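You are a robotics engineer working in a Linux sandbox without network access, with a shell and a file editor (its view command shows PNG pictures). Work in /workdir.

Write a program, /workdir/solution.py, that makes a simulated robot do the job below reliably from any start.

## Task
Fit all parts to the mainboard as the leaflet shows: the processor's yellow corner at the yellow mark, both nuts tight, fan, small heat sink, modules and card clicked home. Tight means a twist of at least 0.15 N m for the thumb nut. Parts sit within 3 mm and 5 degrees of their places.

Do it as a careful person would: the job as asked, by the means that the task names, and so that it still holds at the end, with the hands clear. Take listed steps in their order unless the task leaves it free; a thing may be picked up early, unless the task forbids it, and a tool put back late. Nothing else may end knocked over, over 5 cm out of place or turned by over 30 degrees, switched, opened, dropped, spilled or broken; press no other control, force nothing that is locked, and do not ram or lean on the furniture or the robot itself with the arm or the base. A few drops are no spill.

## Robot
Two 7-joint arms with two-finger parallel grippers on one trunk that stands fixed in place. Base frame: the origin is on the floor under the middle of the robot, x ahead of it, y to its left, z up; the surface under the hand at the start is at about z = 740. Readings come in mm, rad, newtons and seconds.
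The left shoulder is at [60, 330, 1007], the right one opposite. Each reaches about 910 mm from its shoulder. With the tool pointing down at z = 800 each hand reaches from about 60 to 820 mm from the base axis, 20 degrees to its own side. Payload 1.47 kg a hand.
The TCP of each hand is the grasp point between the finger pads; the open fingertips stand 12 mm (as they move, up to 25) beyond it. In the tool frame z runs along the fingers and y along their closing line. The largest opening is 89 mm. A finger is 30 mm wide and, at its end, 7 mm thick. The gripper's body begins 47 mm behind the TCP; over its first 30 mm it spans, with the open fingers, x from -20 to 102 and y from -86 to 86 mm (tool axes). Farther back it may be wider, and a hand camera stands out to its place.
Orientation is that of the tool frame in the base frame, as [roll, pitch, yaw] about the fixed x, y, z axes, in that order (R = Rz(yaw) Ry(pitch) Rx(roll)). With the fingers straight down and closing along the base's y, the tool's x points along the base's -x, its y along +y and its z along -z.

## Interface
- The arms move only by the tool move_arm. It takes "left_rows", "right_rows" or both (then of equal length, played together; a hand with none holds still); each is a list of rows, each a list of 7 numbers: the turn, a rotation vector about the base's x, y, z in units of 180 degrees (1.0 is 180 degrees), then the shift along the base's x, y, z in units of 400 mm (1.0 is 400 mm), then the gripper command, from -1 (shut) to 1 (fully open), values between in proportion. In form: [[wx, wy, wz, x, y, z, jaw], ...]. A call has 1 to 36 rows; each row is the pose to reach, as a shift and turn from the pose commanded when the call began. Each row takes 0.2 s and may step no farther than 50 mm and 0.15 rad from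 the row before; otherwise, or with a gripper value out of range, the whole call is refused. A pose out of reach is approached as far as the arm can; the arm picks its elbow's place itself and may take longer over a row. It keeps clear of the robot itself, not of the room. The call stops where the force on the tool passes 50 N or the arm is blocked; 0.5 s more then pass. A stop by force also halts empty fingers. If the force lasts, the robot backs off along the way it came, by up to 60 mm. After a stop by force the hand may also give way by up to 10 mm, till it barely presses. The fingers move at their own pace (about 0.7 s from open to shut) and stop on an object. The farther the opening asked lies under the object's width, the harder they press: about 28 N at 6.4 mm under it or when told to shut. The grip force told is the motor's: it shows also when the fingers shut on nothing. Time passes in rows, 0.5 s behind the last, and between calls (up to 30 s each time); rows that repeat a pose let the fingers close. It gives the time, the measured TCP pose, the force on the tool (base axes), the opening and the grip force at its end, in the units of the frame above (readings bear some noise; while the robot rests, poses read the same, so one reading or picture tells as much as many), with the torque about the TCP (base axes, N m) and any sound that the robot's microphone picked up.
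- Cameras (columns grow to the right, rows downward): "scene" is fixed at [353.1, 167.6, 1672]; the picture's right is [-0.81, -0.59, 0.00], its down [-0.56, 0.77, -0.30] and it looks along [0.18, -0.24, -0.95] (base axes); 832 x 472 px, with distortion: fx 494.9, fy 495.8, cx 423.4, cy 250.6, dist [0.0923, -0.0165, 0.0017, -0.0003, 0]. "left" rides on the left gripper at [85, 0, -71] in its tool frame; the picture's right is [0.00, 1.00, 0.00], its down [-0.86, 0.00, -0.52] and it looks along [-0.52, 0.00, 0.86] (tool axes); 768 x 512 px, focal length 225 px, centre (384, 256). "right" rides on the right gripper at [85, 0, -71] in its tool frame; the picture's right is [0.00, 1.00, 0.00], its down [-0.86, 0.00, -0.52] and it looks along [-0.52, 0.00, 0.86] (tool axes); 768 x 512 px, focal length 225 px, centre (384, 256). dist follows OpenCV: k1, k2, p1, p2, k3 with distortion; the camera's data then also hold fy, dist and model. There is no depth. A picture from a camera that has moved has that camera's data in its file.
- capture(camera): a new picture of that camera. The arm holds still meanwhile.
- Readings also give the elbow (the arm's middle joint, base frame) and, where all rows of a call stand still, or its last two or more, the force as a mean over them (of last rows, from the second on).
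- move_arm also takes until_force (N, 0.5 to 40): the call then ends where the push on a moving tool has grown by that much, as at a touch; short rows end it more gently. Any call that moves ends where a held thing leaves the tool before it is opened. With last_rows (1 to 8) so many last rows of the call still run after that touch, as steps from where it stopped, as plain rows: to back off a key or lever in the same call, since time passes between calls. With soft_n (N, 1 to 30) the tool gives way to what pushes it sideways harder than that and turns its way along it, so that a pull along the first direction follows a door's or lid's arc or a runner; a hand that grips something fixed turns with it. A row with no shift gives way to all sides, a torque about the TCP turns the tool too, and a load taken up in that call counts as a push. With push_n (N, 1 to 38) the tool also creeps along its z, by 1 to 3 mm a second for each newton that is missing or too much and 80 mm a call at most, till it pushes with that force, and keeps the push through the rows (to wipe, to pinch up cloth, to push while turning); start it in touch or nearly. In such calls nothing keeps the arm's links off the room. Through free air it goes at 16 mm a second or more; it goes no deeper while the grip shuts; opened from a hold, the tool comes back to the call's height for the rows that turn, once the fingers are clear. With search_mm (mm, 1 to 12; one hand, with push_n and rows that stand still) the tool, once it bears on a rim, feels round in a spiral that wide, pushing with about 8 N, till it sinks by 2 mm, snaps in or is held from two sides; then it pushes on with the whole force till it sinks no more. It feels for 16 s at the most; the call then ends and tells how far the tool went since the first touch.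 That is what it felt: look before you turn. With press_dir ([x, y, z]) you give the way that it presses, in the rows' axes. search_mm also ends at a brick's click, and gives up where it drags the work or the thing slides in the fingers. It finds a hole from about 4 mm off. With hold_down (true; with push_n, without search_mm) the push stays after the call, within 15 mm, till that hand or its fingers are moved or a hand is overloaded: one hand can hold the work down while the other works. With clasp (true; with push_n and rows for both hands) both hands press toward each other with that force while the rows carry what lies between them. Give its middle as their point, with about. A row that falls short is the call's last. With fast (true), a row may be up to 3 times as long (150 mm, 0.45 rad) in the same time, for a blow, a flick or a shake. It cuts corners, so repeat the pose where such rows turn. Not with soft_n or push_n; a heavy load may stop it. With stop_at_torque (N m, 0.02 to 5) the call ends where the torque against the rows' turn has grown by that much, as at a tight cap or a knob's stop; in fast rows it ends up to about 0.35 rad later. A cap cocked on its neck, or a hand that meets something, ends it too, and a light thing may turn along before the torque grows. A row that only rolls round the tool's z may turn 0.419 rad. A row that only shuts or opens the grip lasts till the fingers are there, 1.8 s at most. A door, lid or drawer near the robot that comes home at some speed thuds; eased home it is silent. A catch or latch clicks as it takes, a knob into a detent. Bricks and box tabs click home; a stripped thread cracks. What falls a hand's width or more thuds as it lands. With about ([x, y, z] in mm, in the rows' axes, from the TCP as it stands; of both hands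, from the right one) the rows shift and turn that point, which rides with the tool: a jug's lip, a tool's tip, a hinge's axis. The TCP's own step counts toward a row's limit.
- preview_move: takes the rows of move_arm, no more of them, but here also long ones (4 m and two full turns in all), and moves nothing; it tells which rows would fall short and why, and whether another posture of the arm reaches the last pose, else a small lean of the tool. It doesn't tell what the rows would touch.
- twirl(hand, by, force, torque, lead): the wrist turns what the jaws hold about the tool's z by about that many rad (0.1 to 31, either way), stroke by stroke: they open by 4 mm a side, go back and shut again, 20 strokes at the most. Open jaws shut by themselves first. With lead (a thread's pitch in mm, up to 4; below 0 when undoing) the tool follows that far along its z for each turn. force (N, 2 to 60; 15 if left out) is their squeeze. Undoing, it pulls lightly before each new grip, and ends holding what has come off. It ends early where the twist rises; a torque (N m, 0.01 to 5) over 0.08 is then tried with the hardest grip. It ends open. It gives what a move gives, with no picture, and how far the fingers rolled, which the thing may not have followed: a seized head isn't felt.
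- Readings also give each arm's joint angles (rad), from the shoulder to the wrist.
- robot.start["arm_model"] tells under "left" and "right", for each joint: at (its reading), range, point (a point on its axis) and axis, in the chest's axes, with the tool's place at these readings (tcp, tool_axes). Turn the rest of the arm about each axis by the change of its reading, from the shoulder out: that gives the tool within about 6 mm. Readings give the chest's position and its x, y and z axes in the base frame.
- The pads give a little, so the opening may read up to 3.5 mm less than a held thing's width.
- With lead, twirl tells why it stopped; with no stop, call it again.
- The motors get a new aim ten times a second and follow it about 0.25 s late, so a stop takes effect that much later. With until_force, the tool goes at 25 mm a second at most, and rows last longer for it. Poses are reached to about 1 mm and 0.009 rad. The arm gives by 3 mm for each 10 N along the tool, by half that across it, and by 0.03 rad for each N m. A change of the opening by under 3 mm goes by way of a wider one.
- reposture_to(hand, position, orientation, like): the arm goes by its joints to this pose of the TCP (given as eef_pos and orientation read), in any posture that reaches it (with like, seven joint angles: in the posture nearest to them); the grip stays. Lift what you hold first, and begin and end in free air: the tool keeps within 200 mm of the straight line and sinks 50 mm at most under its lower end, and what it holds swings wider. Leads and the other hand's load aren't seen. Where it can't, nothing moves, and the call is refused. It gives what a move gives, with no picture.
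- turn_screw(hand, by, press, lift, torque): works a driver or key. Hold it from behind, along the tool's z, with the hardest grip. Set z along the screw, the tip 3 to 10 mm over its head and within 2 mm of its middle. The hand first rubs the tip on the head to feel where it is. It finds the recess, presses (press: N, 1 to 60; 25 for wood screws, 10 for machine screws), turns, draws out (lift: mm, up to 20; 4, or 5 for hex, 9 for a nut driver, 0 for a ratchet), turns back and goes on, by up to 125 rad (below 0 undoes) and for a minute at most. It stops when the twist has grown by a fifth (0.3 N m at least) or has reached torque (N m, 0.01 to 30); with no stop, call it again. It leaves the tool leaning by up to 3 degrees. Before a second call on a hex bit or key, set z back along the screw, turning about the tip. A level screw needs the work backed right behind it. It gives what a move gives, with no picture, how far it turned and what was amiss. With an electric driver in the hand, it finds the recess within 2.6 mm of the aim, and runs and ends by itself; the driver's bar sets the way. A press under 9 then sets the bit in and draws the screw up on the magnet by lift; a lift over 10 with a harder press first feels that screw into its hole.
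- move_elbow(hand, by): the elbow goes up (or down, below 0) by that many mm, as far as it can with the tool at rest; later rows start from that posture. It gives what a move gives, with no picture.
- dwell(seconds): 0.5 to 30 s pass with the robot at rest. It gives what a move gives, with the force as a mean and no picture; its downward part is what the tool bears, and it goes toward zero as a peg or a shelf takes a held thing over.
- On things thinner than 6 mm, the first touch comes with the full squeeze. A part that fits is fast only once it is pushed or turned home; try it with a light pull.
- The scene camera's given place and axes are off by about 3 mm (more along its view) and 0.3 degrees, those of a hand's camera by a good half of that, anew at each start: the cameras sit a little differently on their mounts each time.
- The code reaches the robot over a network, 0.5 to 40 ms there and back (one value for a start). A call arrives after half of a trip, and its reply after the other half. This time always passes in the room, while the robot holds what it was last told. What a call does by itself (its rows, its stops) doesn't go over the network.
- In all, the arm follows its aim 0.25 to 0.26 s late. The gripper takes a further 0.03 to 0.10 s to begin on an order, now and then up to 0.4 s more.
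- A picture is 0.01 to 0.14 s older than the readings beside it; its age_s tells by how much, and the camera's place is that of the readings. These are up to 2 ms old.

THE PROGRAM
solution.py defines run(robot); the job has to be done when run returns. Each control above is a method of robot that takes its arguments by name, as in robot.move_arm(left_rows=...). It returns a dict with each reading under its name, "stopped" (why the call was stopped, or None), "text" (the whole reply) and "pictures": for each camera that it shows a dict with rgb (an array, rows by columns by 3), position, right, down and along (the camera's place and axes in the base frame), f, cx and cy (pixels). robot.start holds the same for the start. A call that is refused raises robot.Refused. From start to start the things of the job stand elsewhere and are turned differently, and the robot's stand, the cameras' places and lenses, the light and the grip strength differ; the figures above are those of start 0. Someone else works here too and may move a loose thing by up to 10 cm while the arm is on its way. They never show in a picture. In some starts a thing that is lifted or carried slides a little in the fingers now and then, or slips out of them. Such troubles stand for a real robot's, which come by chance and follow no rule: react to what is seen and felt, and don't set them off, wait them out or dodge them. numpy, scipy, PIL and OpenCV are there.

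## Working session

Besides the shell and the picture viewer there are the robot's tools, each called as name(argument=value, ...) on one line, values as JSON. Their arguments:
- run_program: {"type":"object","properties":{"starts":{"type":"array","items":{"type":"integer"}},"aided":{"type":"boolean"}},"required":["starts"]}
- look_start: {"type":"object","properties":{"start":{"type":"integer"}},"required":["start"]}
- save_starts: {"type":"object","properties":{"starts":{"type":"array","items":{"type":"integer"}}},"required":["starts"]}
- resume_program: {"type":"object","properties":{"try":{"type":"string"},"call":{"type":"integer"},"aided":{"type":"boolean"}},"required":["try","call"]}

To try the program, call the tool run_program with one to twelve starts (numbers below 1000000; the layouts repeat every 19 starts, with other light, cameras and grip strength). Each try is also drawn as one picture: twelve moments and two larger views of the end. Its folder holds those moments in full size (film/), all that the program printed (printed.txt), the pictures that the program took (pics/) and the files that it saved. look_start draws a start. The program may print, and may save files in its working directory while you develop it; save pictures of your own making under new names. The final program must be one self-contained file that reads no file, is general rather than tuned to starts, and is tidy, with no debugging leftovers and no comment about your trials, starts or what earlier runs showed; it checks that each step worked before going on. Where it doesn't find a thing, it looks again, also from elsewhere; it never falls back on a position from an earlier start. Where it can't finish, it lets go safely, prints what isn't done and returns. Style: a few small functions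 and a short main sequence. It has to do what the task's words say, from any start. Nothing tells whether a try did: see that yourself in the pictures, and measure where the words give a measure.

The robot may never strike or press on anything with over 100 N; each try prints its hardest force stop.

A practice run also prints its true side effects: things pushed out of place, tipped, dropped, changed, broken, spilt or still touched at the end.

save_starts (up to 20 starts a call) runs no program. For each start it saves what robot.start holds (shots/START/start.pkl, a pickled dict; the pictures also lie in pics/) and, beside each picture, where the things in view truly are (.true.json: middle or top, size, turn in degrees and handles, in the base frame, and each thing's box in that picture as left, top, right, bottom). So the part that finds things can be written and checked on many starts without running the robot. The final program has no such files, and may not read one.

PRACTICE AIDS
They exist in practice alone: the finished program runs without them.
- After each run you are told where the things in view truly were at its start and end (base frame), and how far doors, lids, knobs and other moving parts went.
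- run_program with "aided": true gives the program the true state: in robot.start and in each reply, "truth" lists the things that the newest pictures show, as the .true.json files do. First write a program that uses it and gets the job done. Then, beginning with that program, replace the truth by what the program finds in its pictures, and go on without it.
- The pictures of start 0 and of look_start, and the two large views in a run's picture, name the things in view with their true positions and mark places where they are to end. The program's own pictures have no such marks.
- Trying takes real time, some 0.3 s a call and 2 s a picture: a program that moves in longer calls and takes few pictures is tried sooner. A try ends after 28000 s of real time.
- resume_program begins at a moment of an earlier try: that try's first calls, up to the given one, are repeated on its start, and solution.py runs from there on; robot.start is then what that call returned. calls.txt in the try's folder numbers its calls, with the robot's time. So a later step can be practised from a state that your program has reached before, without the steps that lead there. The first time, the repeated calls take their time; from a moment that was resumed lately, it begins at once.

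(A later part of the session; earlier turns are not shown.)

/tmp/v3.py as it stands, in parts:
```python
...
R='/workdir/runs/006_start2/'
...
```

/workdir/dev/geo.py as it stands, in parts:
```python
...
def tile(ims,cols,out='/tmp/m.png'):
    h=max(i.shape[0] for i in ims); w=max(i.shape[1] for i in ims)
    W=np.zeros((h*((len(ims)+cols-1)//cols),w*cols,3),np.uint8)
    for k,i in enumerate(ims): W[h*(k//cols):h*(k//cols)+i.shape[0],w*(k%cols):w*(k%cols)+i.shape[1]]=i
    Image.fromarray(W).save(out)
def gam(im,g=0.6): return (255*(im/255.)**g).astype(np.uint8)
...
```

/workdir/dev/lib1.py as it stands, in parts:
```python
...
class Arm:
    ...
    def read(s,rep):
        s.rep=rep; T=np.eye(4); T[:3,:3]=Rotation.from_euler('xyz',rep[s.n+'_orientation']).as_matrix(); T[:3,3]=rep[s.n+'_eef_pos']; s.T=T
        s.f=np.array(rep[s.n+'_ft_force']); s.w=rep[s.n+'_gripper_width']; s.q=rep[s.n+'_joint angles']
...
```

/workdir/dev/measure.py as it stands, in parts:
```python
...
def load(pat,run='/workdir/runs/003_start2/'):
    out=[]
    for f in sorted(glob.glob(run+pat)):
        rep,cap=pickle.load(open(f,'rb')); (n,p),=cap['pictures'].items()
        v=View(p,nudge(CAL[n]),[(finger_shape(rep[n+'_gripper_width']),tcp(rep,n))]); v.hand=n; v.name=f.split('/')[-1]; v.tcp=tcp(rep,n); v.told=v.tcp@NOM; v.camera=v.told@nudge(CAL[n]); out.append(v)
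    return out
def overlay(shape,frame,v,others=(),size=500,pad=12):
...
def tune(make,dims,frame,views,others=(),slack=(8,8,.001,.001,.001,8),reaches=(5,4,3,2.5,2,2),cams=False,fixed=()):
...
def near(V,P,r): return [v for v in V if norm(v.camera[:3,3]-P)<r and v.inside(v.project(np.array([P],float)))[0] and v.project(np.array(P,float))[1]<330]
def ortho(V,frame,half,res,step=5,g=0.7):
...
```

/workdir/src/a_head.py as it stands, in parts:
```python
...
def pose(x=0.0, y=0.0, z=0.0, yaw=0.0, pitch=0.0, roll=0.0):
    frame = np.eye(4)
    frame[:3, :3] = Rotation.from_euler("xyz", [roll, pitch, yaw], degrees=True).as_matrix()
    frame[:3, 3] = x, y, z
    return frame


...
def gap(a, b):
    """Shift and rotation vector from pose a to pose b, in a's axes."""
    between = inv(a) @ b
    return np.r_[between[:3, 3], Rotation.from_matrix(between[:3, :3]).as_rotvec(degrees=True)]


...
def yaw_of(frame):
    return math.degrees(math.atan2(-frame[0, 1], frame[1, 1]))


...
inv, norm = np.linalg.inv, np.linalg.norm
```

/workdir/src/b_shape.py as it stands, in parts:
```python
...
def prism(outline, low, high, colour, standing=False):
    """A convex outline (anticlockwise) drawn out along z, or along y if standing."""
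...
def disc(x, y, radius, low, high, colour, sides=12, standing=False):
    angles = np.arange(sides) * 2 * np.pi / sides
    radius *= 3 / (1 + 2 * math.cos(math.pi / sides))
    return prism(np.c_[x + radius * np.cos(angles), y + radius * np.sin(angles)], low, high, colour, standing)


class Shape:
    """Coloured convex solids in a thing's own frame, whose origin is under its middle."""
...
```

```bash
cd /workdir; cat > /tmp/v4.py <<'EOF'
import re,numpy as np,ast
L={}
for l in open('/tmp/layouts.txt'):
    if l.startswith('=='): s=int(l.split()[1]); L[s]={}; continue
    m=re.match(r'\s+(.*?) (\[.*?\]) (\[.*?\]|None) (\S+)',l)
    if m: L[s].setdefault(m[1],[]).append((np.array(ast.literal_eval(m[2])),None if m[4]=='None' else float(m[4])))
import pickle; pickle.dump(L,open('/workdir/dev/layouts.pkl','wb'))
def d(p): return '%3d/%3d'%(np.hypot(p[0]-60,p[1]-330),np.hypot(p[0]-60,p[1]+330))
print('   board            '+'   '.join('%-7s'%k for k in 'stud+ stud- cpu small flash cell card | Lsink fan small cpuP flashP nutP cardP memP'.split()))
for s,t in L.items():
    if 'mainboard' not in t: print(s,'no board'); continue
    c,y=t['mainboard'][0]; a=np.radians(y); R=np.array([[np.cos(a),-np.sin(a)],[np.sin(a),np.cos(a)]])
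    P=[c[:2]+R@p for p in [(50,18),(-50,18),(0,18),(-66,-15),(68,58),(-68,58),(0,72)]]
    g=lambda n: d(t[n][0][0]) if n in t else '   -   '
    print('%2d %4d %4d %4d   '%(s,c[0],c[1],y),'   '.join(d(p) for p in P),'|','   '.join(g(n) for n in ['large heat sink','processor fan','small heat sink','processor','flash module','thumb nut','video card','memory module']))
EOF
python3 /tmp/v4.py
```

```text
   board            stud+     stud-     cpu       small     flash     cell      card      |         Lsink     fan       small     cpuP      flashP    nutP      cardP     memP   
 0  491  -30    9    583/578   515/489   548/533   532/459   569/612   473/496   509/560 | 785/610   689/819   660/720   673/388   731/487   723/385   476/615   462/644
 1  541  -25  -87    644/563   582/610   611/585   545/592   685/593   606/654   655/633 | 820/613   618/804   760/766   633/412   729/474   657/370   515/640   482/686
 2  565  -25  -95    658/577   610/634   632/604   573/619   702/603   639/677   680/649 | 805/584   688/799   597/766   616/398   700/477   652/367   503/623   488/651
 3  622  -76  -96    734/609   686/658   708/632   649/640   778/638   715/701   756/679 | 905/698   680/751   776/789   703/433   800/503   725/396   540/610   527/639
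 4  544   19  -80    622/593   556/635   588/612   520/615   664/625   578/679   630/662 | 799/639   586/763   685/815   606/433   692/513   643/404   448/644   438/675
 5  559  -33  -99    656/564   612/627   633/594   576/614   700/588   643/668   681/637 | 847/646   591/726   728/783   666/448   748/537   704/427   477/605   461/633
 6  600  -29  -86    693/615   634/656   662/634   597/636   736/647   658/700   706/684 | 813/608   694/833   746/767   648/380   714/474   695/367   474/616   460/645
 7  588  -36  -91    685/597   631/645   657/619   595/627   728/626   658/689   703/667 | 824/630   660/805   644/727   648/410   735/489   682/380   520/637   510/667
 8  662   79  -92    687/714   653/772   669/742   617/757   731/739   687/815   720/787 | 826/764   734/919   673/856   641/532   714/628   685/520   548/767   547/798
 9  624   24  -92    681/654   637/709   657/680   601/693   724/681   668/752   706/726 | 818/671   694/872   806/797   668/471   758/552   699/442   574/748   566/775
10  597   58  -86    643/653   594/704   617/677   557/687   687/681   623/748   664/724 | 767/772   717/905   741/877   613/502   698/587   651/477   553/767   551/797
11  597  -83  -98    718/581   670/634   693/606   633/617   762/609   699/677   740/652 | 905/681   706/807   777/758   683/371   764/460   721/350   587/650   573/675
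12  566  -16  -90    656/586   601/638   627/610   565/620   699/615   628/681   673/657 | 812/629   702/810   744/759   642/426   712/520   688/412   512/633   499/661
13  550  -37  -94    655/559   602/615   627/585   565/599   698/586   630/657   673/631 | 847/662   692/827   574/724   690/457   765/551   732/444   462/595   427/647
14  582    7  -89    656/612   604/663   629/636   567/646   699/640   632/707   675/683 | 796/682   586/772   744/762   617/444   704/522   651/412   432/624   425/658
15  553  -38  -86    661/569   598/612   628/589   562/592   703/600   621/656   671/638 | 833/603   666/810   690/732   641/389   735/459   669/352   470/583   433/634
16  589   20  -95    651/619   610/680   629/648   573/666   695/643   642/722   678/692 | 806/626   644/792   576/760   594/425   688/489   622/385   457/645   444/674
17  690  -32  -91    767/692   720/736   742/713   683/715   810/723   749/779   790/762 | 932/757   715/819   833/843   696/460   780/550   734/441   546/656   534/684
18  561  -38  -91    665/571   609/622   636/595   573/604   708/600   635/665   681/642 | 867/665   688/816   619/724   679/408   734/507   730/408   497/621   483/650
```

```bash
cd /workdir; tail -36 runs/005_start2/printed.txt | cut -c1-150; grep servo runs/007_start21/printed.txt | cut -c1-95 | head -50
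```

```text
232.2 l go at [500.  200.3 851.2] err [0.  0.3 1.2] [-0.21 -0.12  0.3 ] f [0.  0.9 0.3] tq [0.02, 0.0, 0.01] w 88.8 g 0.1 q7 -1.403 
(0, 0, 10) 2 err [-0.2  0.7  1.2] [-0.09 -0.06  0.41] dq [  3 -26  -4  -7 -26  27  17]
(0, 0, -10) 2 err [0.6 0.3 2.1] [-0.09 -0.11  0.3 ] dq [ -8  25   9   3  23 -23 -15]
(0, 0, 10) 2 err [0.2 0.9 2.3] [-0.09 -0.11  0.3 ] dq [  3 -27  -5  -5 -26  24  15]
(0, 0, -10) 2 err [-0.1  1.7  1.6] [-0.21 -0.12  0.3 ] dq [ -9  23   9  10  22 -26 -15]
(0, 0, 10) 2 err [-0.3  1.4  1.7] [-0.09 -0.11  0.3 ] dq [  6 -26  -4  -6 -24  25  17]
(0, 0, -10) 2 err [-0.1  1.4  1.9] [-0.09 -0.11  0.3 ] dq [ 59  37 -61   5  47 -23 -33]
(0, 0, -1) 1 err [-0.1  1.2  1.6] [-0.09 -0.11  0.3 ] dq [-2  3  2  1  2 -4 -2]
(0, 0, -1) 1 err [0.  0.6 1.1] [-0.09 -0.11  0.3 ] dq [-2  4  2  0  3 -3 -2]
(0, 0, -1) 1 err [-0.2  0.8  0.8] [-0.21 -0.12  0.3 ] dq [-1  3  1  2  4 -4 -1]
(0, 0, -1) 1 err [-0.1  0.7  2. ] [-0.09 -0.11  0.3 ] dq [0 0 0 0 0 0 0]
(0, 0, -1) 1 err [-0.1  1.   0.9] [-0.21 -0.12  0.3 ] dq [-2  5  4  0  5 -3 -4]
(0, 0, -1) 1 err [0.5 0.1 1.2] [-0.09 -0.11  0.3 ] dq [-2  5  2 -2  5 -4 -3]
(0, 0, -3) 3 err [0.1 0.9 1.5] [-0.09 -0.11  0.3 ] dq [-3  4  1  6  5 -7 -6]
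(0, 0, -3) 3 err [0.4 0.6 1.2] [-0.09 -0.11  0.3 ] dq [-4  9  5  1 11 -7 -7]
(0, 0, -3) 3 err [-0.3 -0.8  0.8] [-0.21 -0.12  0.41] dq [-1  8  7  0  7 -6 -1]
(0, 0, -3) 3 err [0.4 0.6 0.8] [-0.09 -0.11  0.3 ] dq [-7  7  4  4  9 -9 -9]
(0.3, 0, 0) 1 err [ 0.4 -0.4  0.9] [-0.09 -0.11  0.3 ] dq [ 0  2  2 -4  1  2  0]
(0.3, 0, 0) 1 err [ 0.2 -0.3  2.1] [-0.09 -0.11  0.3 ] dq [ 0 -2 -2  0 -3  1  2]
(0.3, 0, 0) 1 err [0.7 0.3 1. ] [-0.09 -0.11  0.3 ] dq [-4  4  2 -1  5 -1 -4]
(0.3, 0, 0) 1 err [-0.   0.   1.3] [-0.09 -0.11  0.3 ] dq [ 2 -2  0  0 -2  1  0]
(0.3, 0, 0) 1 err [-0.2  0.   1.3] [-0.09 -0.11  0.3 ] dq [0 0 0 0 0 0 0]
(0.3, 0, 0) 1 err [0.3 0.6 1.4] [-0.09 -0.11  0.3 ] dq [-2  4  0 -2  2  0 -2]
(0, 0.3, 0) 1 err [0.2 0.3 1.3] [-0.09 -0.11  0.3 ] dq [0 0 0 0 0 0 0]
(0, 0.3, 0) 1 err [ 0.2 -0.   1.3] [-0.09 -0.11  0.3 ] dq [ 0 -2  0  0  0  0  0]
(0, 0.3, 0) 1 err [ 0.2 -0.2  1.3] [-0.09 -0.11  0.3 ] dq [0 2 0 0 0 0 0]
(0, 0.3, 0) 1 err [1.2 0.2 1.6] [-0.09 -0.11  0.3 ] dq [-3  1  0 -2  2  0 -3]
(0, 0, 0.02) 1 err [1.1  0.2  1.48] [-0.09 -0.11  0.3 ] dq [0 0 0 0 0 0 0]
(0, 0, 0.02) 1 err [1.1  0.2  1.46] [-0.09 -0.11  0.3 ] dq [0 0 0 0 0 0 0]
(0, 0, 0.02) 1 err [1.1  0.2  1.44] [-0.09 -0.11  0.3 ] dq [0 0 0 0 0 0 0]
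(0, 0, -3) 10 err [-0.1   1.4   0.54] [-0.09 -0.11  0.3 ] dq [ -4   4   5   7   5 -10  -5]
(0, 0, -3) 10 err [0.4  0.4  0.54] [-0.09 -0.11  0.3 ] dq [-5 12  5 -2 11 -5 -7]
(0, 0, -3) 10 err [0.3  0.6  0.34] [-0.09 -0.11  0.3 ] dq [-4  7  5  2  8 -9 -7]
(0, 0, -3) 1 err [0.6  0.8  1.44] [-0.09 -0.11  0.3 ] dq [-3  4  4  2  6 -5 -4]
(0, 0, -3) 1 err [0.3  0.8  1.24] [-0.09 -0.11  0.3 ] dq [-5  8  5  2  8 -7 -5]
(0, 0, -3) 1 err [0.3  0.7  1.54] [-0.09 -0.11  0.3 ] dq [-4  7  5  1  7 -7 -5]
13.6 l servo at [510.4 139.5 788.8] err [ 0.74 -0.29  0.2 ] [ 0.5  -0.12 -0.04] f [-0.7  0.   0
14.5 l servo at [509.3 139.7 788.5] err [-0.36 -0.09 -0.1 ] [-0.19  0.11 -0.05] f [-0.7 -0.3  0
23.7 l servo at [523.8 -21.4 816.5] err [ 0.45 -0.27 -0.63] [-0.49  0.   -0.03] f [-0.7  0.6 -0
24.6 l servo at [523.3 -21.3 816.2] err [-0.05 -0.17 -0.93] [-0.03  0.17 -0.03] f [ 0.5 -0.2 -0
25.5 l servo at [523.4 -21.5 817.6] err [ 0.05 -0.37  0.47] [ 0.21 -0.29 -0.03] f [ 0.9 -0.2 -0
26.4 l servo at [522.4 -20.8 816.7] err [-0.95  0.33 -0.43] [-0.02  0.23  0.49] f [-0.6  0.4 -0
27.3 l servo at [523.7 -20.4 818. ] err [0.35 0.73 0.87] [ 0.2  -0.29 -0.43] f [ 0.5 -0.4  0.5]
50.6 l servo at [509.7 174.8 789.8] err [-0.18  0.21  1.2 ] [ 0.33  0.39 -0.35] f [-0.2  0.   0
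51.5 l servo at [510.6 174.5 788.3] err [ 0.72 -0.09 -0.3 ] [-0.13  0.18  0.23] f [-0.5  0.3 -0
60.9 l servo at [497.6 -16.8 817.2] err [-0.68  0.7   0.07] [-0.03  0.52 -0.08] f [-0.5 -0.9 -0
61.8 l servo at [499.3 -18.2 816.8] err [ 1.02 -0.7  -0.33] [ 0.21 -0.   -0.08] f [0.3 0.5 0. ]
62.7 l servo at [498.4 -17.9 817.8] err [ 0.12 -0.4   0.67] [0.21 0.   0.37] f [-0.3 -0.1  0.1]
63.6 l servo at [498.5 -17.5 816.8] err [ 0.22 -0.   -0.33] [-0.32 -0.11 -0.14] f [-0.7  0.7 -0
64.5 l servo at [498.  -17.5 817.8] err [-0.28 -0.    0.67] [ 0.21 -0.   -0.14] f [-0.3 -0.2  0
94.7 l servo at [509.6 103.4 819. ] err [ 0.15 -0.26  0.67] [ 0.04 -0.11  0.18] f [-0.1 -0.8 -0
95.6 l servo at [509.9 104.2 817.6] err [ 0.45  0.54 -0.73] [ 0.04 -0.11  0.18] f [-0.2  0.   0
104.9 l servo at [636.2 -33.  839.1] err [-0.24 -0.05 -0.77] [-0.21 -0.11  0.09] f [-0.4 -0.9 -
105.8 l servo at [636.9 -33.4 840.4] err [ 0.46 -0.45  0.53] [-0.21 -0.    0.09] f [ 0.3 -0.2  
106.7 l servo at [636.2 -32.9 840.1] err [-0.24  0.05  0.23] [0.21 0.11 0.09] f [ 0.1  0.8 -1. 
107.6 l servo at [636.2 -33.  840.1] err [-0.24 -0.05  0.23] [0.21 0.11 0.09] f [ 0.  -0.3  0.2
108.5 l servo at [636.5 -32.1 840.3] err [0.06 0.85 0.43] [-0.21  0.   -0.43] f [ 0.3  0.1 -0.6
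132.8 r servo at [ 520.2 -199.   794.8] err [1.11 0.56 0.12] [0.09 0.11 0.05] f [0.6 0.3 0.3] t
133.8 r servo at [ 517.7 -199.2  794.6] err [-1.39  0.36 -0.08] [ 0.09 -0.   -0.52] f [ 0.2  0.
141.5 r servo at [617.2 -98.2 818. ] err [-0.42 -0.01  0.32] [ 0.44 -0.11  0.12] f [0.2 0.3 0.1
142.4 r servo at [618.5 -97.4 817.7] err [0.88 0.79 0.02] [-0.09 -0.29 -0.39] f [-0.5  0.2 -0.2
143.3 r servo at [617.  -98.1 817.5] err [-0.62  0.09 -0.18] [-0.32  0.23  0.06] f [ 0.4  0.1 -
144.2 r servo at [618.9 -99.2 818.1] err [ 1.28 -1.01  0.42] [0.21 0.4  0.18] f [ 0.5  0.  -0.7
145.1 r servo at [617.  -97.7 817. ] err [-0.62  0.49 -0.68] [-0.09 -0.29  0.18] f [-0.9  0.4  
```

```bash
cd /workdir; cat > /tmp/v5.py <<'EOF'
exec(open('/workdir/dev/measure.py').read())
V=load('board*.pkl')
B=pose(564.87,-24.99,740,-95.31); PH=pose(465.29,-194.93,740,-94.92); CH=pose(509.6,141.1,740,-90.44)
a=ortho(V,B@pose(z=16.5),96,0.2,10)
tile([a],1)
EOF
python3 /tmp/v5.py
```

```text
(no output)
```

View /tmp/m.png

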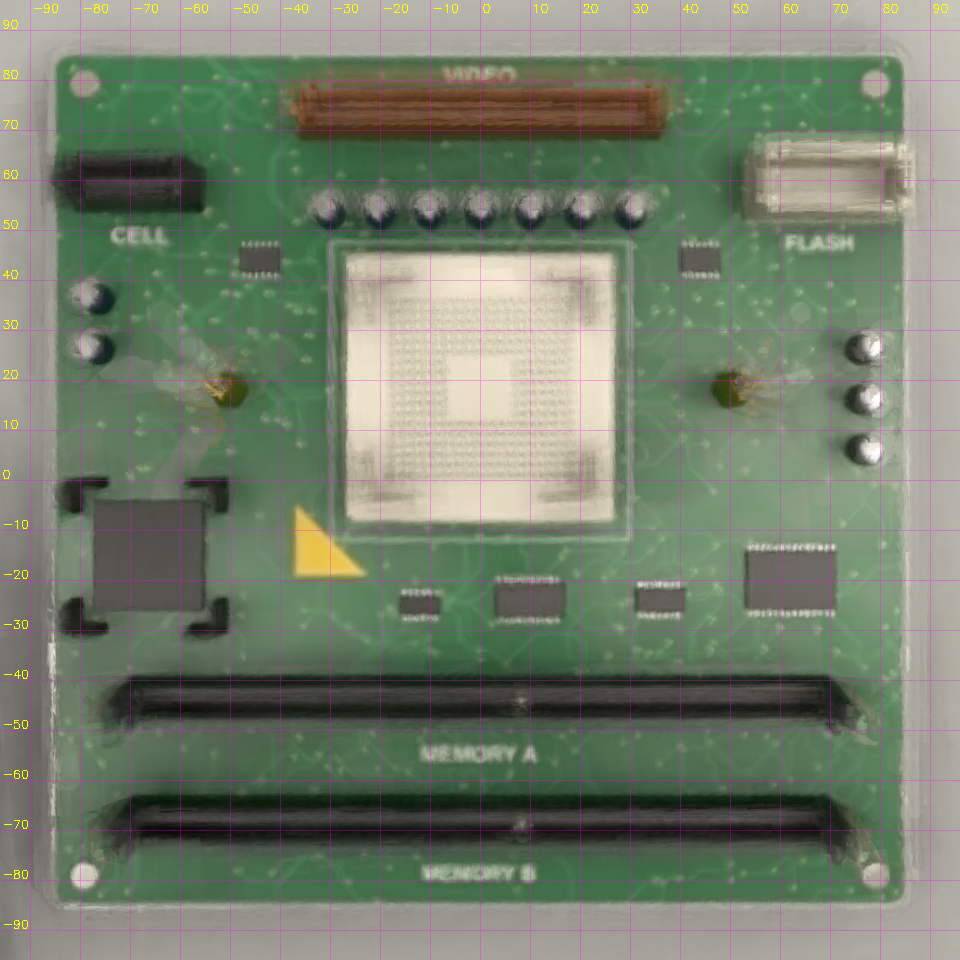

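```bash
cd /workdir; cat > /tmp/v5.py <<'EOF'
exec(open('/workdir/dev/measure.py').read())
B=pose(564.87,-24.99,740,-95.31); PH=pose(465.29,-194.93,740,-94.92); CH=pose(509.6,141.1,740,-90.44)
R='/workdir/runs/006_start2/'
a=ortho(load('ph_*.pkl'),PH@pose(z=17),(56,84),0.25,10,0.5)
b=ortho(load('ch_*.pkl'),CH@pose(z=17),(56,84),0.25,10,0.5)
ims=[a,b]
for n,cr in [('cell_held',(200,20,560,400)),('mem1_held',(200,20,560,400))]:
    v=load(n+'.pkl',R)[0]; im=gam(np.clip(v.image,0,255).astype(np.uint8),0.5)
    ims.append(cv2.resize(im[cr[1]:cr[3],cr[0]+50:cr[2]-50],None,fx=1.75,fy=1.75,interpolation=cv2.INTER_CUBIC))
tile(ims,4)
EOF
python3 /tmp/v5.py
```

```text
(no output)
```

View /tmp/m.png

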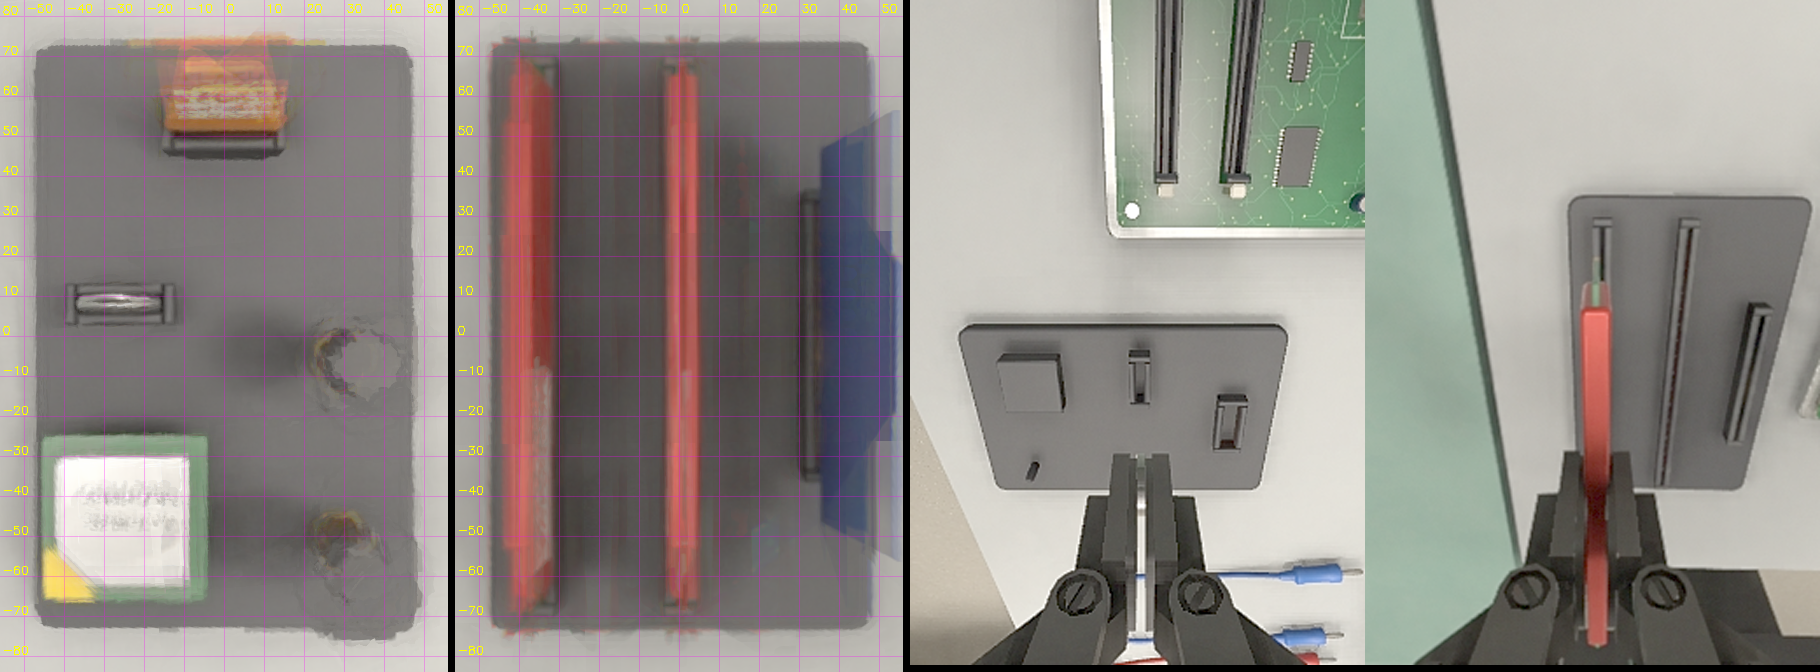

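```bash
cd /workdir; cat > src/c_kit.py <<'EOF'
# ---------------------------------------------------------------- the kit

def triangle(x, y, leg, height):
    return prism([(x, y), (x + leg, y), (x, y + leg)], height - 0.5, height, YELLOW)


def both(values=(1,)):
    return [sign * value for value in values for sign in (-1, 1)]


BOARD = Shape(
    [box(0, 0, 90, 90, 0, 12, STEEL, 2), box(0, 0, 85, 85, 12, 15.5, GREEN, 1),
     box(0, 18, 26, 26, 15.5, 20, WHITE), triangle(-37.1, -19.1, 14.3, 15.7),
     box(-66, -15, 11, 11, 15.5, 17, DARK), box(62, -20, 9, 6.2, 15.5, 17, DARK),
     box(0, 72, 36.1, 4.25, 15.5, 26, BROWN), box(-68, 58, 12.8, 4.4, 15.5, 27, PITCH),
     box(68, 58, 15, 6.5, 15.5, 26, WHITE)]
    + [box(0, y, 70, 3.9, 15.5, 23.6, PITCH) for y in (-43, -67)]
    + [box(x, y, 1.5, 3.9, 23.6, 32, PITCH) for x in both([68.5]) for y in (-43, -67)]
    + [box(x, 18 + y, 6.5, 6.5, 20, 27.2, WHITE) for x in both([17]) for y in both([17])]
    + [disc(x, y, 2.8, 15.5, 16.5, STEEL, 8) for x in both([79]) for y in both([79])]
    + [disc(x, 18, 4, 15.5, 28.5, BRASS, 6) for x in both([50])]
    + [disc(x, 18, 2.5, 28.5, 45, STEEL, 6) for x in both([50])])
PARTS_HOLDER = Shape(
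    [box(0, 0, 50, 78, 0, 8, BLACK, 3), box(-24, -44, 13, 13, 8, 18, BLACK),
     box(-26, 8, 13.5, 4.9, 8, 17, BLACK), box(0, 54, 15.5, 6.5, 8, 17, BLACK)])
CARD_HOLDER = Shape(
    [box(0, 0, 50, 78, 0, 8, BLACK, 3), box(35, 0, 4, 36, 8, 17, BLACK)]
    + [box(x, 0, 3.9, 70, 8, 15, BLACK) for x in (-35, 0)])
PROCESSOR = Shape(
    [box(0, 0, 20, 20, 2, 4, GREEN), box(0, 0, 18, 18, 0, 2, BRASS), triangle(-19.6, -19.6, 13.2, 4.2),
     prism([(15.8, -15.8), (15.8, 15.8), (-15.8, 15.8), (-15.8, -7.9), (-7.9, -15.8)], 4, 6.85, STEEL)])
LARGE_SINK = Shape(
    [box(0, 0, 25.5, 25.5, 0, 7, DARK), box(0, 0, 58, 7, 4.5, 6, BLACK, 1)]
    + [box(x, 0, 0.7, 26, 7, 25, STEEL) for x in np.linspace(-25.5, 25.5, 13)])
NUT = Shape([disc(0, 0, 10.8, 22.7, 32.5, DARK), disc(0, 0, 4.6, 3, 22.7, BRASS, 8), disc(0, 0, 6.2, 0, 3, BRASS, 8)])
FAN = Shape([box(0, 0, 25, 25, 0, 15, BLACK, 2), disc(0, 0, 10.9, 14, 15.1, YELLOW)])
SMALL_SINK = Shape([box(0, 0, 13, 13, 0, 18, BLUE)])
FLASH = Shape([box(0, 0, 13.6, 3.5, 12, 38, ORANGE), box(0, 0, 12, 3, 0, 12, BLACK),
               box(0, -3.3, 11.4, 0.3, 18, 32, WHITE)])
CELL = Shape([disc(0, 10, 10, -1.5, 1.5, STEEL, 16, standing=True)])
CARD = Shape([box(0, 0, 45.8, 0.8, 12.5, 58.5, NAVY), box(0, 0, 33, 0.8, 0, 12.5, NAVY),
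              box(0, -3.1, 13, 2.3, 21, 44.3, BRASS)])
MEMORY = Shape([box(0, 0, 61.6, 3, 9.7, 32.2, RED), box(0, 0, 66.5, 0.8, 0, 30.5, GREEN),
                box(-31, -2.8, 24, 0.3, 13, 30, WHITE)])


EOF
cat >> dev/measure.py <<'EOF'
exec(open('/workdir/src/c_kit.py').read())
B=pose(564.87,-24.99,740,-95.31); PH=pose(465.29,-194.93,740,-94.92); CH=pose(509.6,141.1,740,-90.44)
def desc(T): return f"{T[:3,3]} yaw {yaw_of(T):.2f} tilt {gap(pose(*T[:3,3],yaw_of(T)),T)[3:5]}"
EOF
cat > /tmp/v6.py <<'EOF'
exec(open('/workdir/dev/measure.py').read())
import time
ims=[]
for pat,sh,T in [('board*',BOARD,B),('hs_*',LARGE_SINK,pose(636.13,-232.64,740,-84.09)),('ss_*',SMALL_SINK,pose(637.16,175.48,740,162.83)),('fan_*',FAN,pose(717.26,125.12,740,-81.8))]:
    V=load(pat+'.pkl'); t=time.time(); E=[]
    for v in V:
        F,s=fit(sh,T@pose(1.5,-1,0,2),[v],slack=(8,8,.001,.001,.001,8)); E.append(np.r_[gap(T,F)[[0,1,5]],s])
    E=np.array(E); print(pat,len(V),(time.time()-t)/len(V),'mean',E.mean(0),'sd',E.std(0),'max',abs(E).max(0),E[:,3].min())
    ims+= [overlay(sh,T,V[i],size=450) for i in (0,len(V)//2)]
tile(ims,4)
EOF
python3 /tmp/v6.py
```

```text
board* 18 0.41990039083692765 mean [ 0.02 -0.04 -0.    0.66] sd [0.16 0.15 0.05 0.05] max [0.34 0.4  0.12 0.75] 0.5692742695570217
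hs_* 6 0.19146370887756348 mean [ 0.27 -0.09 -0.04  0.86] sd [0.28 0.15 0.04 0.05] max [0.82 0.33 0.08 0.91] 0.7635024549918167
ss_* 6 0.025548418362935383 mean [0.08 0.05 0.21 0.72] sd [0.2  0.38 0.07 0.08] max [0.4  0.71 0.31 0.84] 0.6043956043956044
fan_* 3 0.03183865547180176 mean [-0.18 -0.07  0.04  1.  ] sd [0.27 0.12 0.03 0.  ] max [0.53 0.19 0.08 1.  ] 1.0
```

View /tmp/m.png

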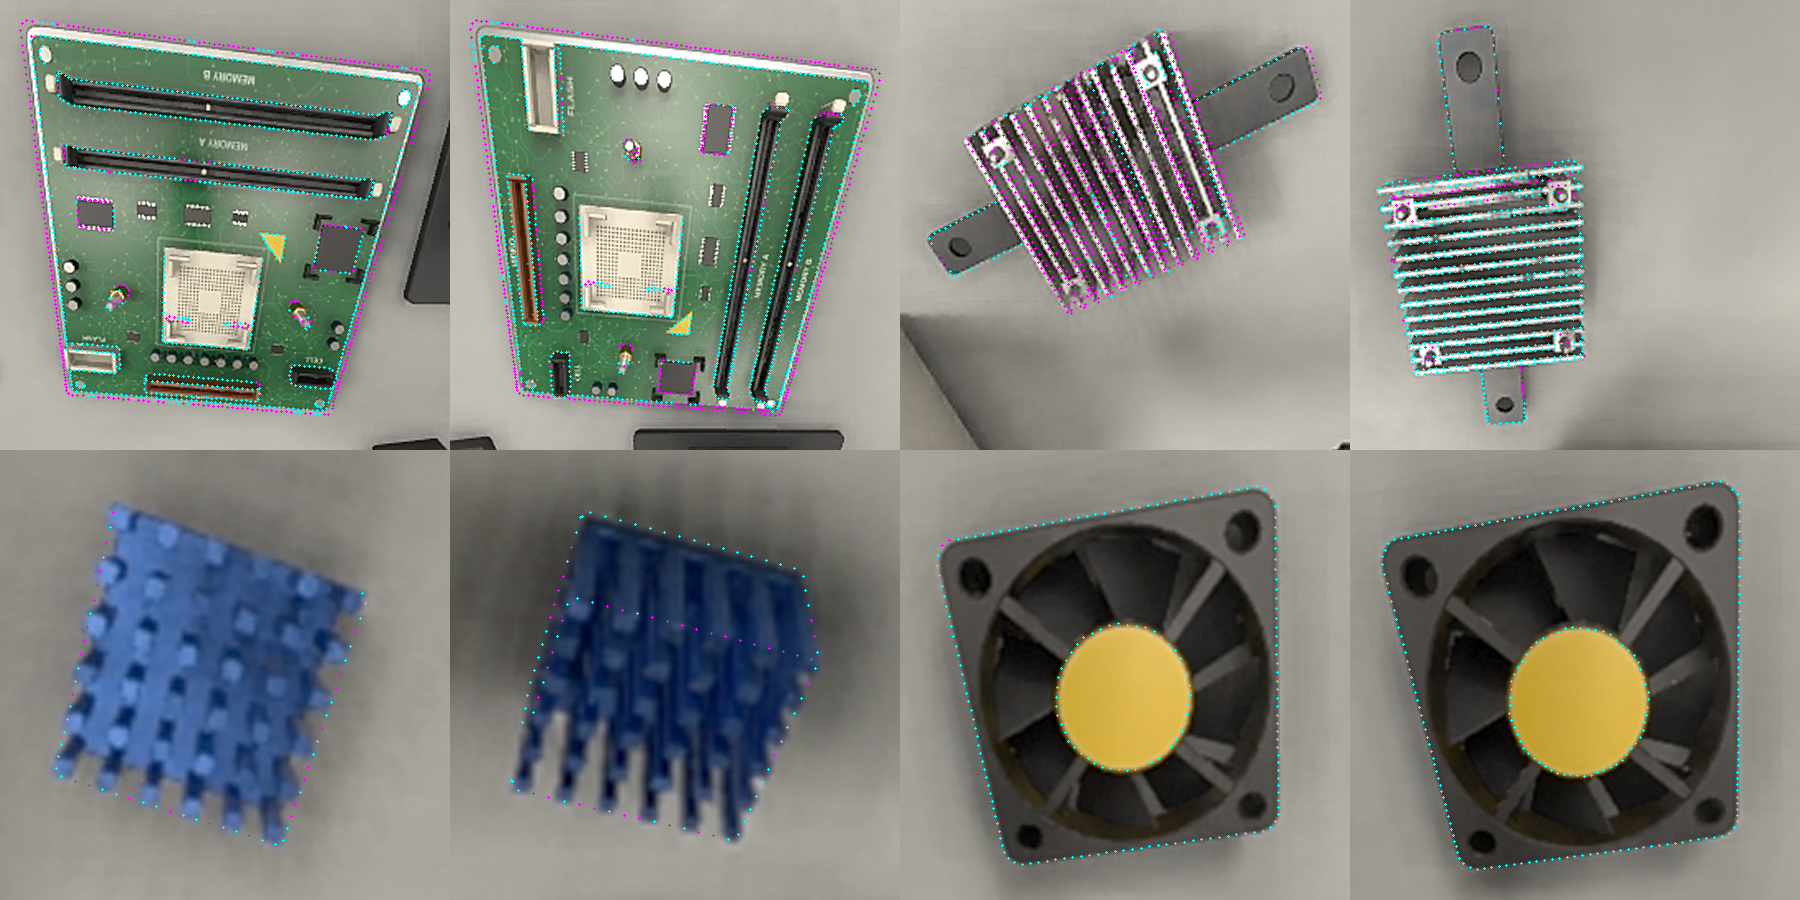

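```bash
cd /workdir; cat > /tmp/v7.py <<'EOF'
exec(open('/workdir/dev/measure.py').read())
V=load('board*.pkl')
FIX=(.001,)*6
for h in (3,7):
    tune(lambda h,a,p:[box(0,0,a,a,0,h,STEEL,2),box(0,0,85,85,p,15.5,GREEN,1)],dict(h=h,a=90,p=13.5),B,V,slack=FIX,reaches=(5,4,3,2,2))
V=load('hs_*.pkl')
tune(lambda lo,hi,L,w,t,top,ly,px:[box(0,0,25.5,25.5,0,5,DARK),box(0,0,L,w,lo,hi,BLACK,1)]+[box(x*px,0,t,ly,5,top,STEEL) for x in np.linspace(-1,1,13)],dict(lo=4.5,hi=6,L=58,w=7,t=.7,top=25,ly=26,px=25.5),pose(636.13,-232.64,740,-84.09),V)
V=load('ph_*.pkl'); ims=[]
parts=[(PROCESSOR,PH@pose(-24,-44,18)),(FLASH,PH@pose(0,54,8)),(CELL,PH@pose(-26,8,8)),(NUT,PH@pose(30,-52,8)),(NUT,PH@pose(30,-6,8)),(PARTS_HOLDER,PH)]
V2=load('ch_*.pkl')
parts2=[(MEMORY,pose(509.89,176.01,748,-.45,0,2)),(MEMORY,pose(509.67,141.21,748,-.45,0,2)),(CARD,pose(509.47,106.12,748,-.45,0,2)),(CARD_HOLDER,CH)]
for V,P in ((V,parts),(V2,parts2)):
  for i,(sh,T) in enumerate(P):
    O=P[:i]+P[i+1:]; E=[]
    W=near(V,T[:3,3]+[0,0,10],260)
    for v in W:
        F,s=fit(sh,T@pose(1,-1,0,1),[v],O,slack=(8,8,.001,.001,.001,8 if sh is not NUT else .001)); E.append(np.r_[gap(T,F)[[0,1,5]],s])
    E=np.array(E); print(i,len(W),'mean',E.mean(0),'sd',E.std(0),'max',abs(E).max(0),E[:,3].min())
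    W.sort(key=lambda v:norm(v.camera[:3,3]-T[:3,3]))
    if not(i==4 and P is parts or i==1 and P is parts2): ims+= [overlay(sh,T,W[k],O,size=450) for k in (0,len(W)//2)]
tile(ims,4)
EOF
python3 /tmp/v7.py
```

```text
pose [564.87 -24.99 740.  ] -95.31 [ 0. -0.] agree 0.88 7327 {'h': 7.44, 'a': 89.45, 'p': 9.13}
pose [564.87 -24.99 740.  ] -95.31 [ 0. -0.] agree 0.87 7673 {'h': 7.67, 'a': 89.41, 'p': 9.13}
pose [ 636.05 -232.55  740.  ] -84.11 [-0.  0.] agree 0.82 5047 {'lo': 4.62, 'hi': 5.93, 'L': 58.24, 'w': 7.23, 't': 0.5, 'top': 25.66, 'ly': 26.03, 'px': 25.5}
0 11 mean [ 0.01 -0.08 -0.03  0.82] sd [0.23 0.16 0.33 0.12] max [0.49 0.4  0.79 1.  ] 0.6256983240223464
1 11 mean [0.04 0.02 0.06 0.93] sd [0.32 0.14 0.26 0.05] max [0.59 0.24 0.69 1.  ] 0.8392857142857143
2 12 mean [-0.06 -0.   -0.5   0.91] sd [0.2  0.14 0.43 0.05] max [0.37 0.27 1.23 0.96] 0.8125
3 11 mean [ 0.16 -0.3   1.    0.7 ] sd [0.46 0.86 0.   0.16] max [1.17 1.7  1.   0.86] 0.35
4 12 mean [ 0.48 -0.3   1.    0.56] sd [0.47 0.83 0.   0.28] max [1.25 1.37 1.   0.87] 0.0
5 12 mean [-0.03  0.01 -0.    0.97] sd [0.21 0.18 0.03 0.02] max [0.51 0.41 0.07 1.  ] 0.9416342412451362
0 12 mean [0.04 0.08 0.08 0.91] sd [0.24 0.21 0.17 0.06] max [0.62 0.39 0.29 0.99] 0.7868852459016393
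1 12 mean [ 0.08 -0.2   0.11  0.94] sd [0.26 0.25 0.08 0.06] max [0.75 0.66 0.23 0.99] 0.8253968253968254
2 12 mean [-0.12 -0.27  0.12  0.74] sd [0.28 0.31 0.21 0.14] max [0.49 0.74 0.69 0.87] 0.4292237442922374
3 12 mean [0.14 0.06 0.03 0.98] sd [0.4  0.32 0.06 0.02] max [0.82 0.64 0.12 1.  ] 0.919431279620853
```

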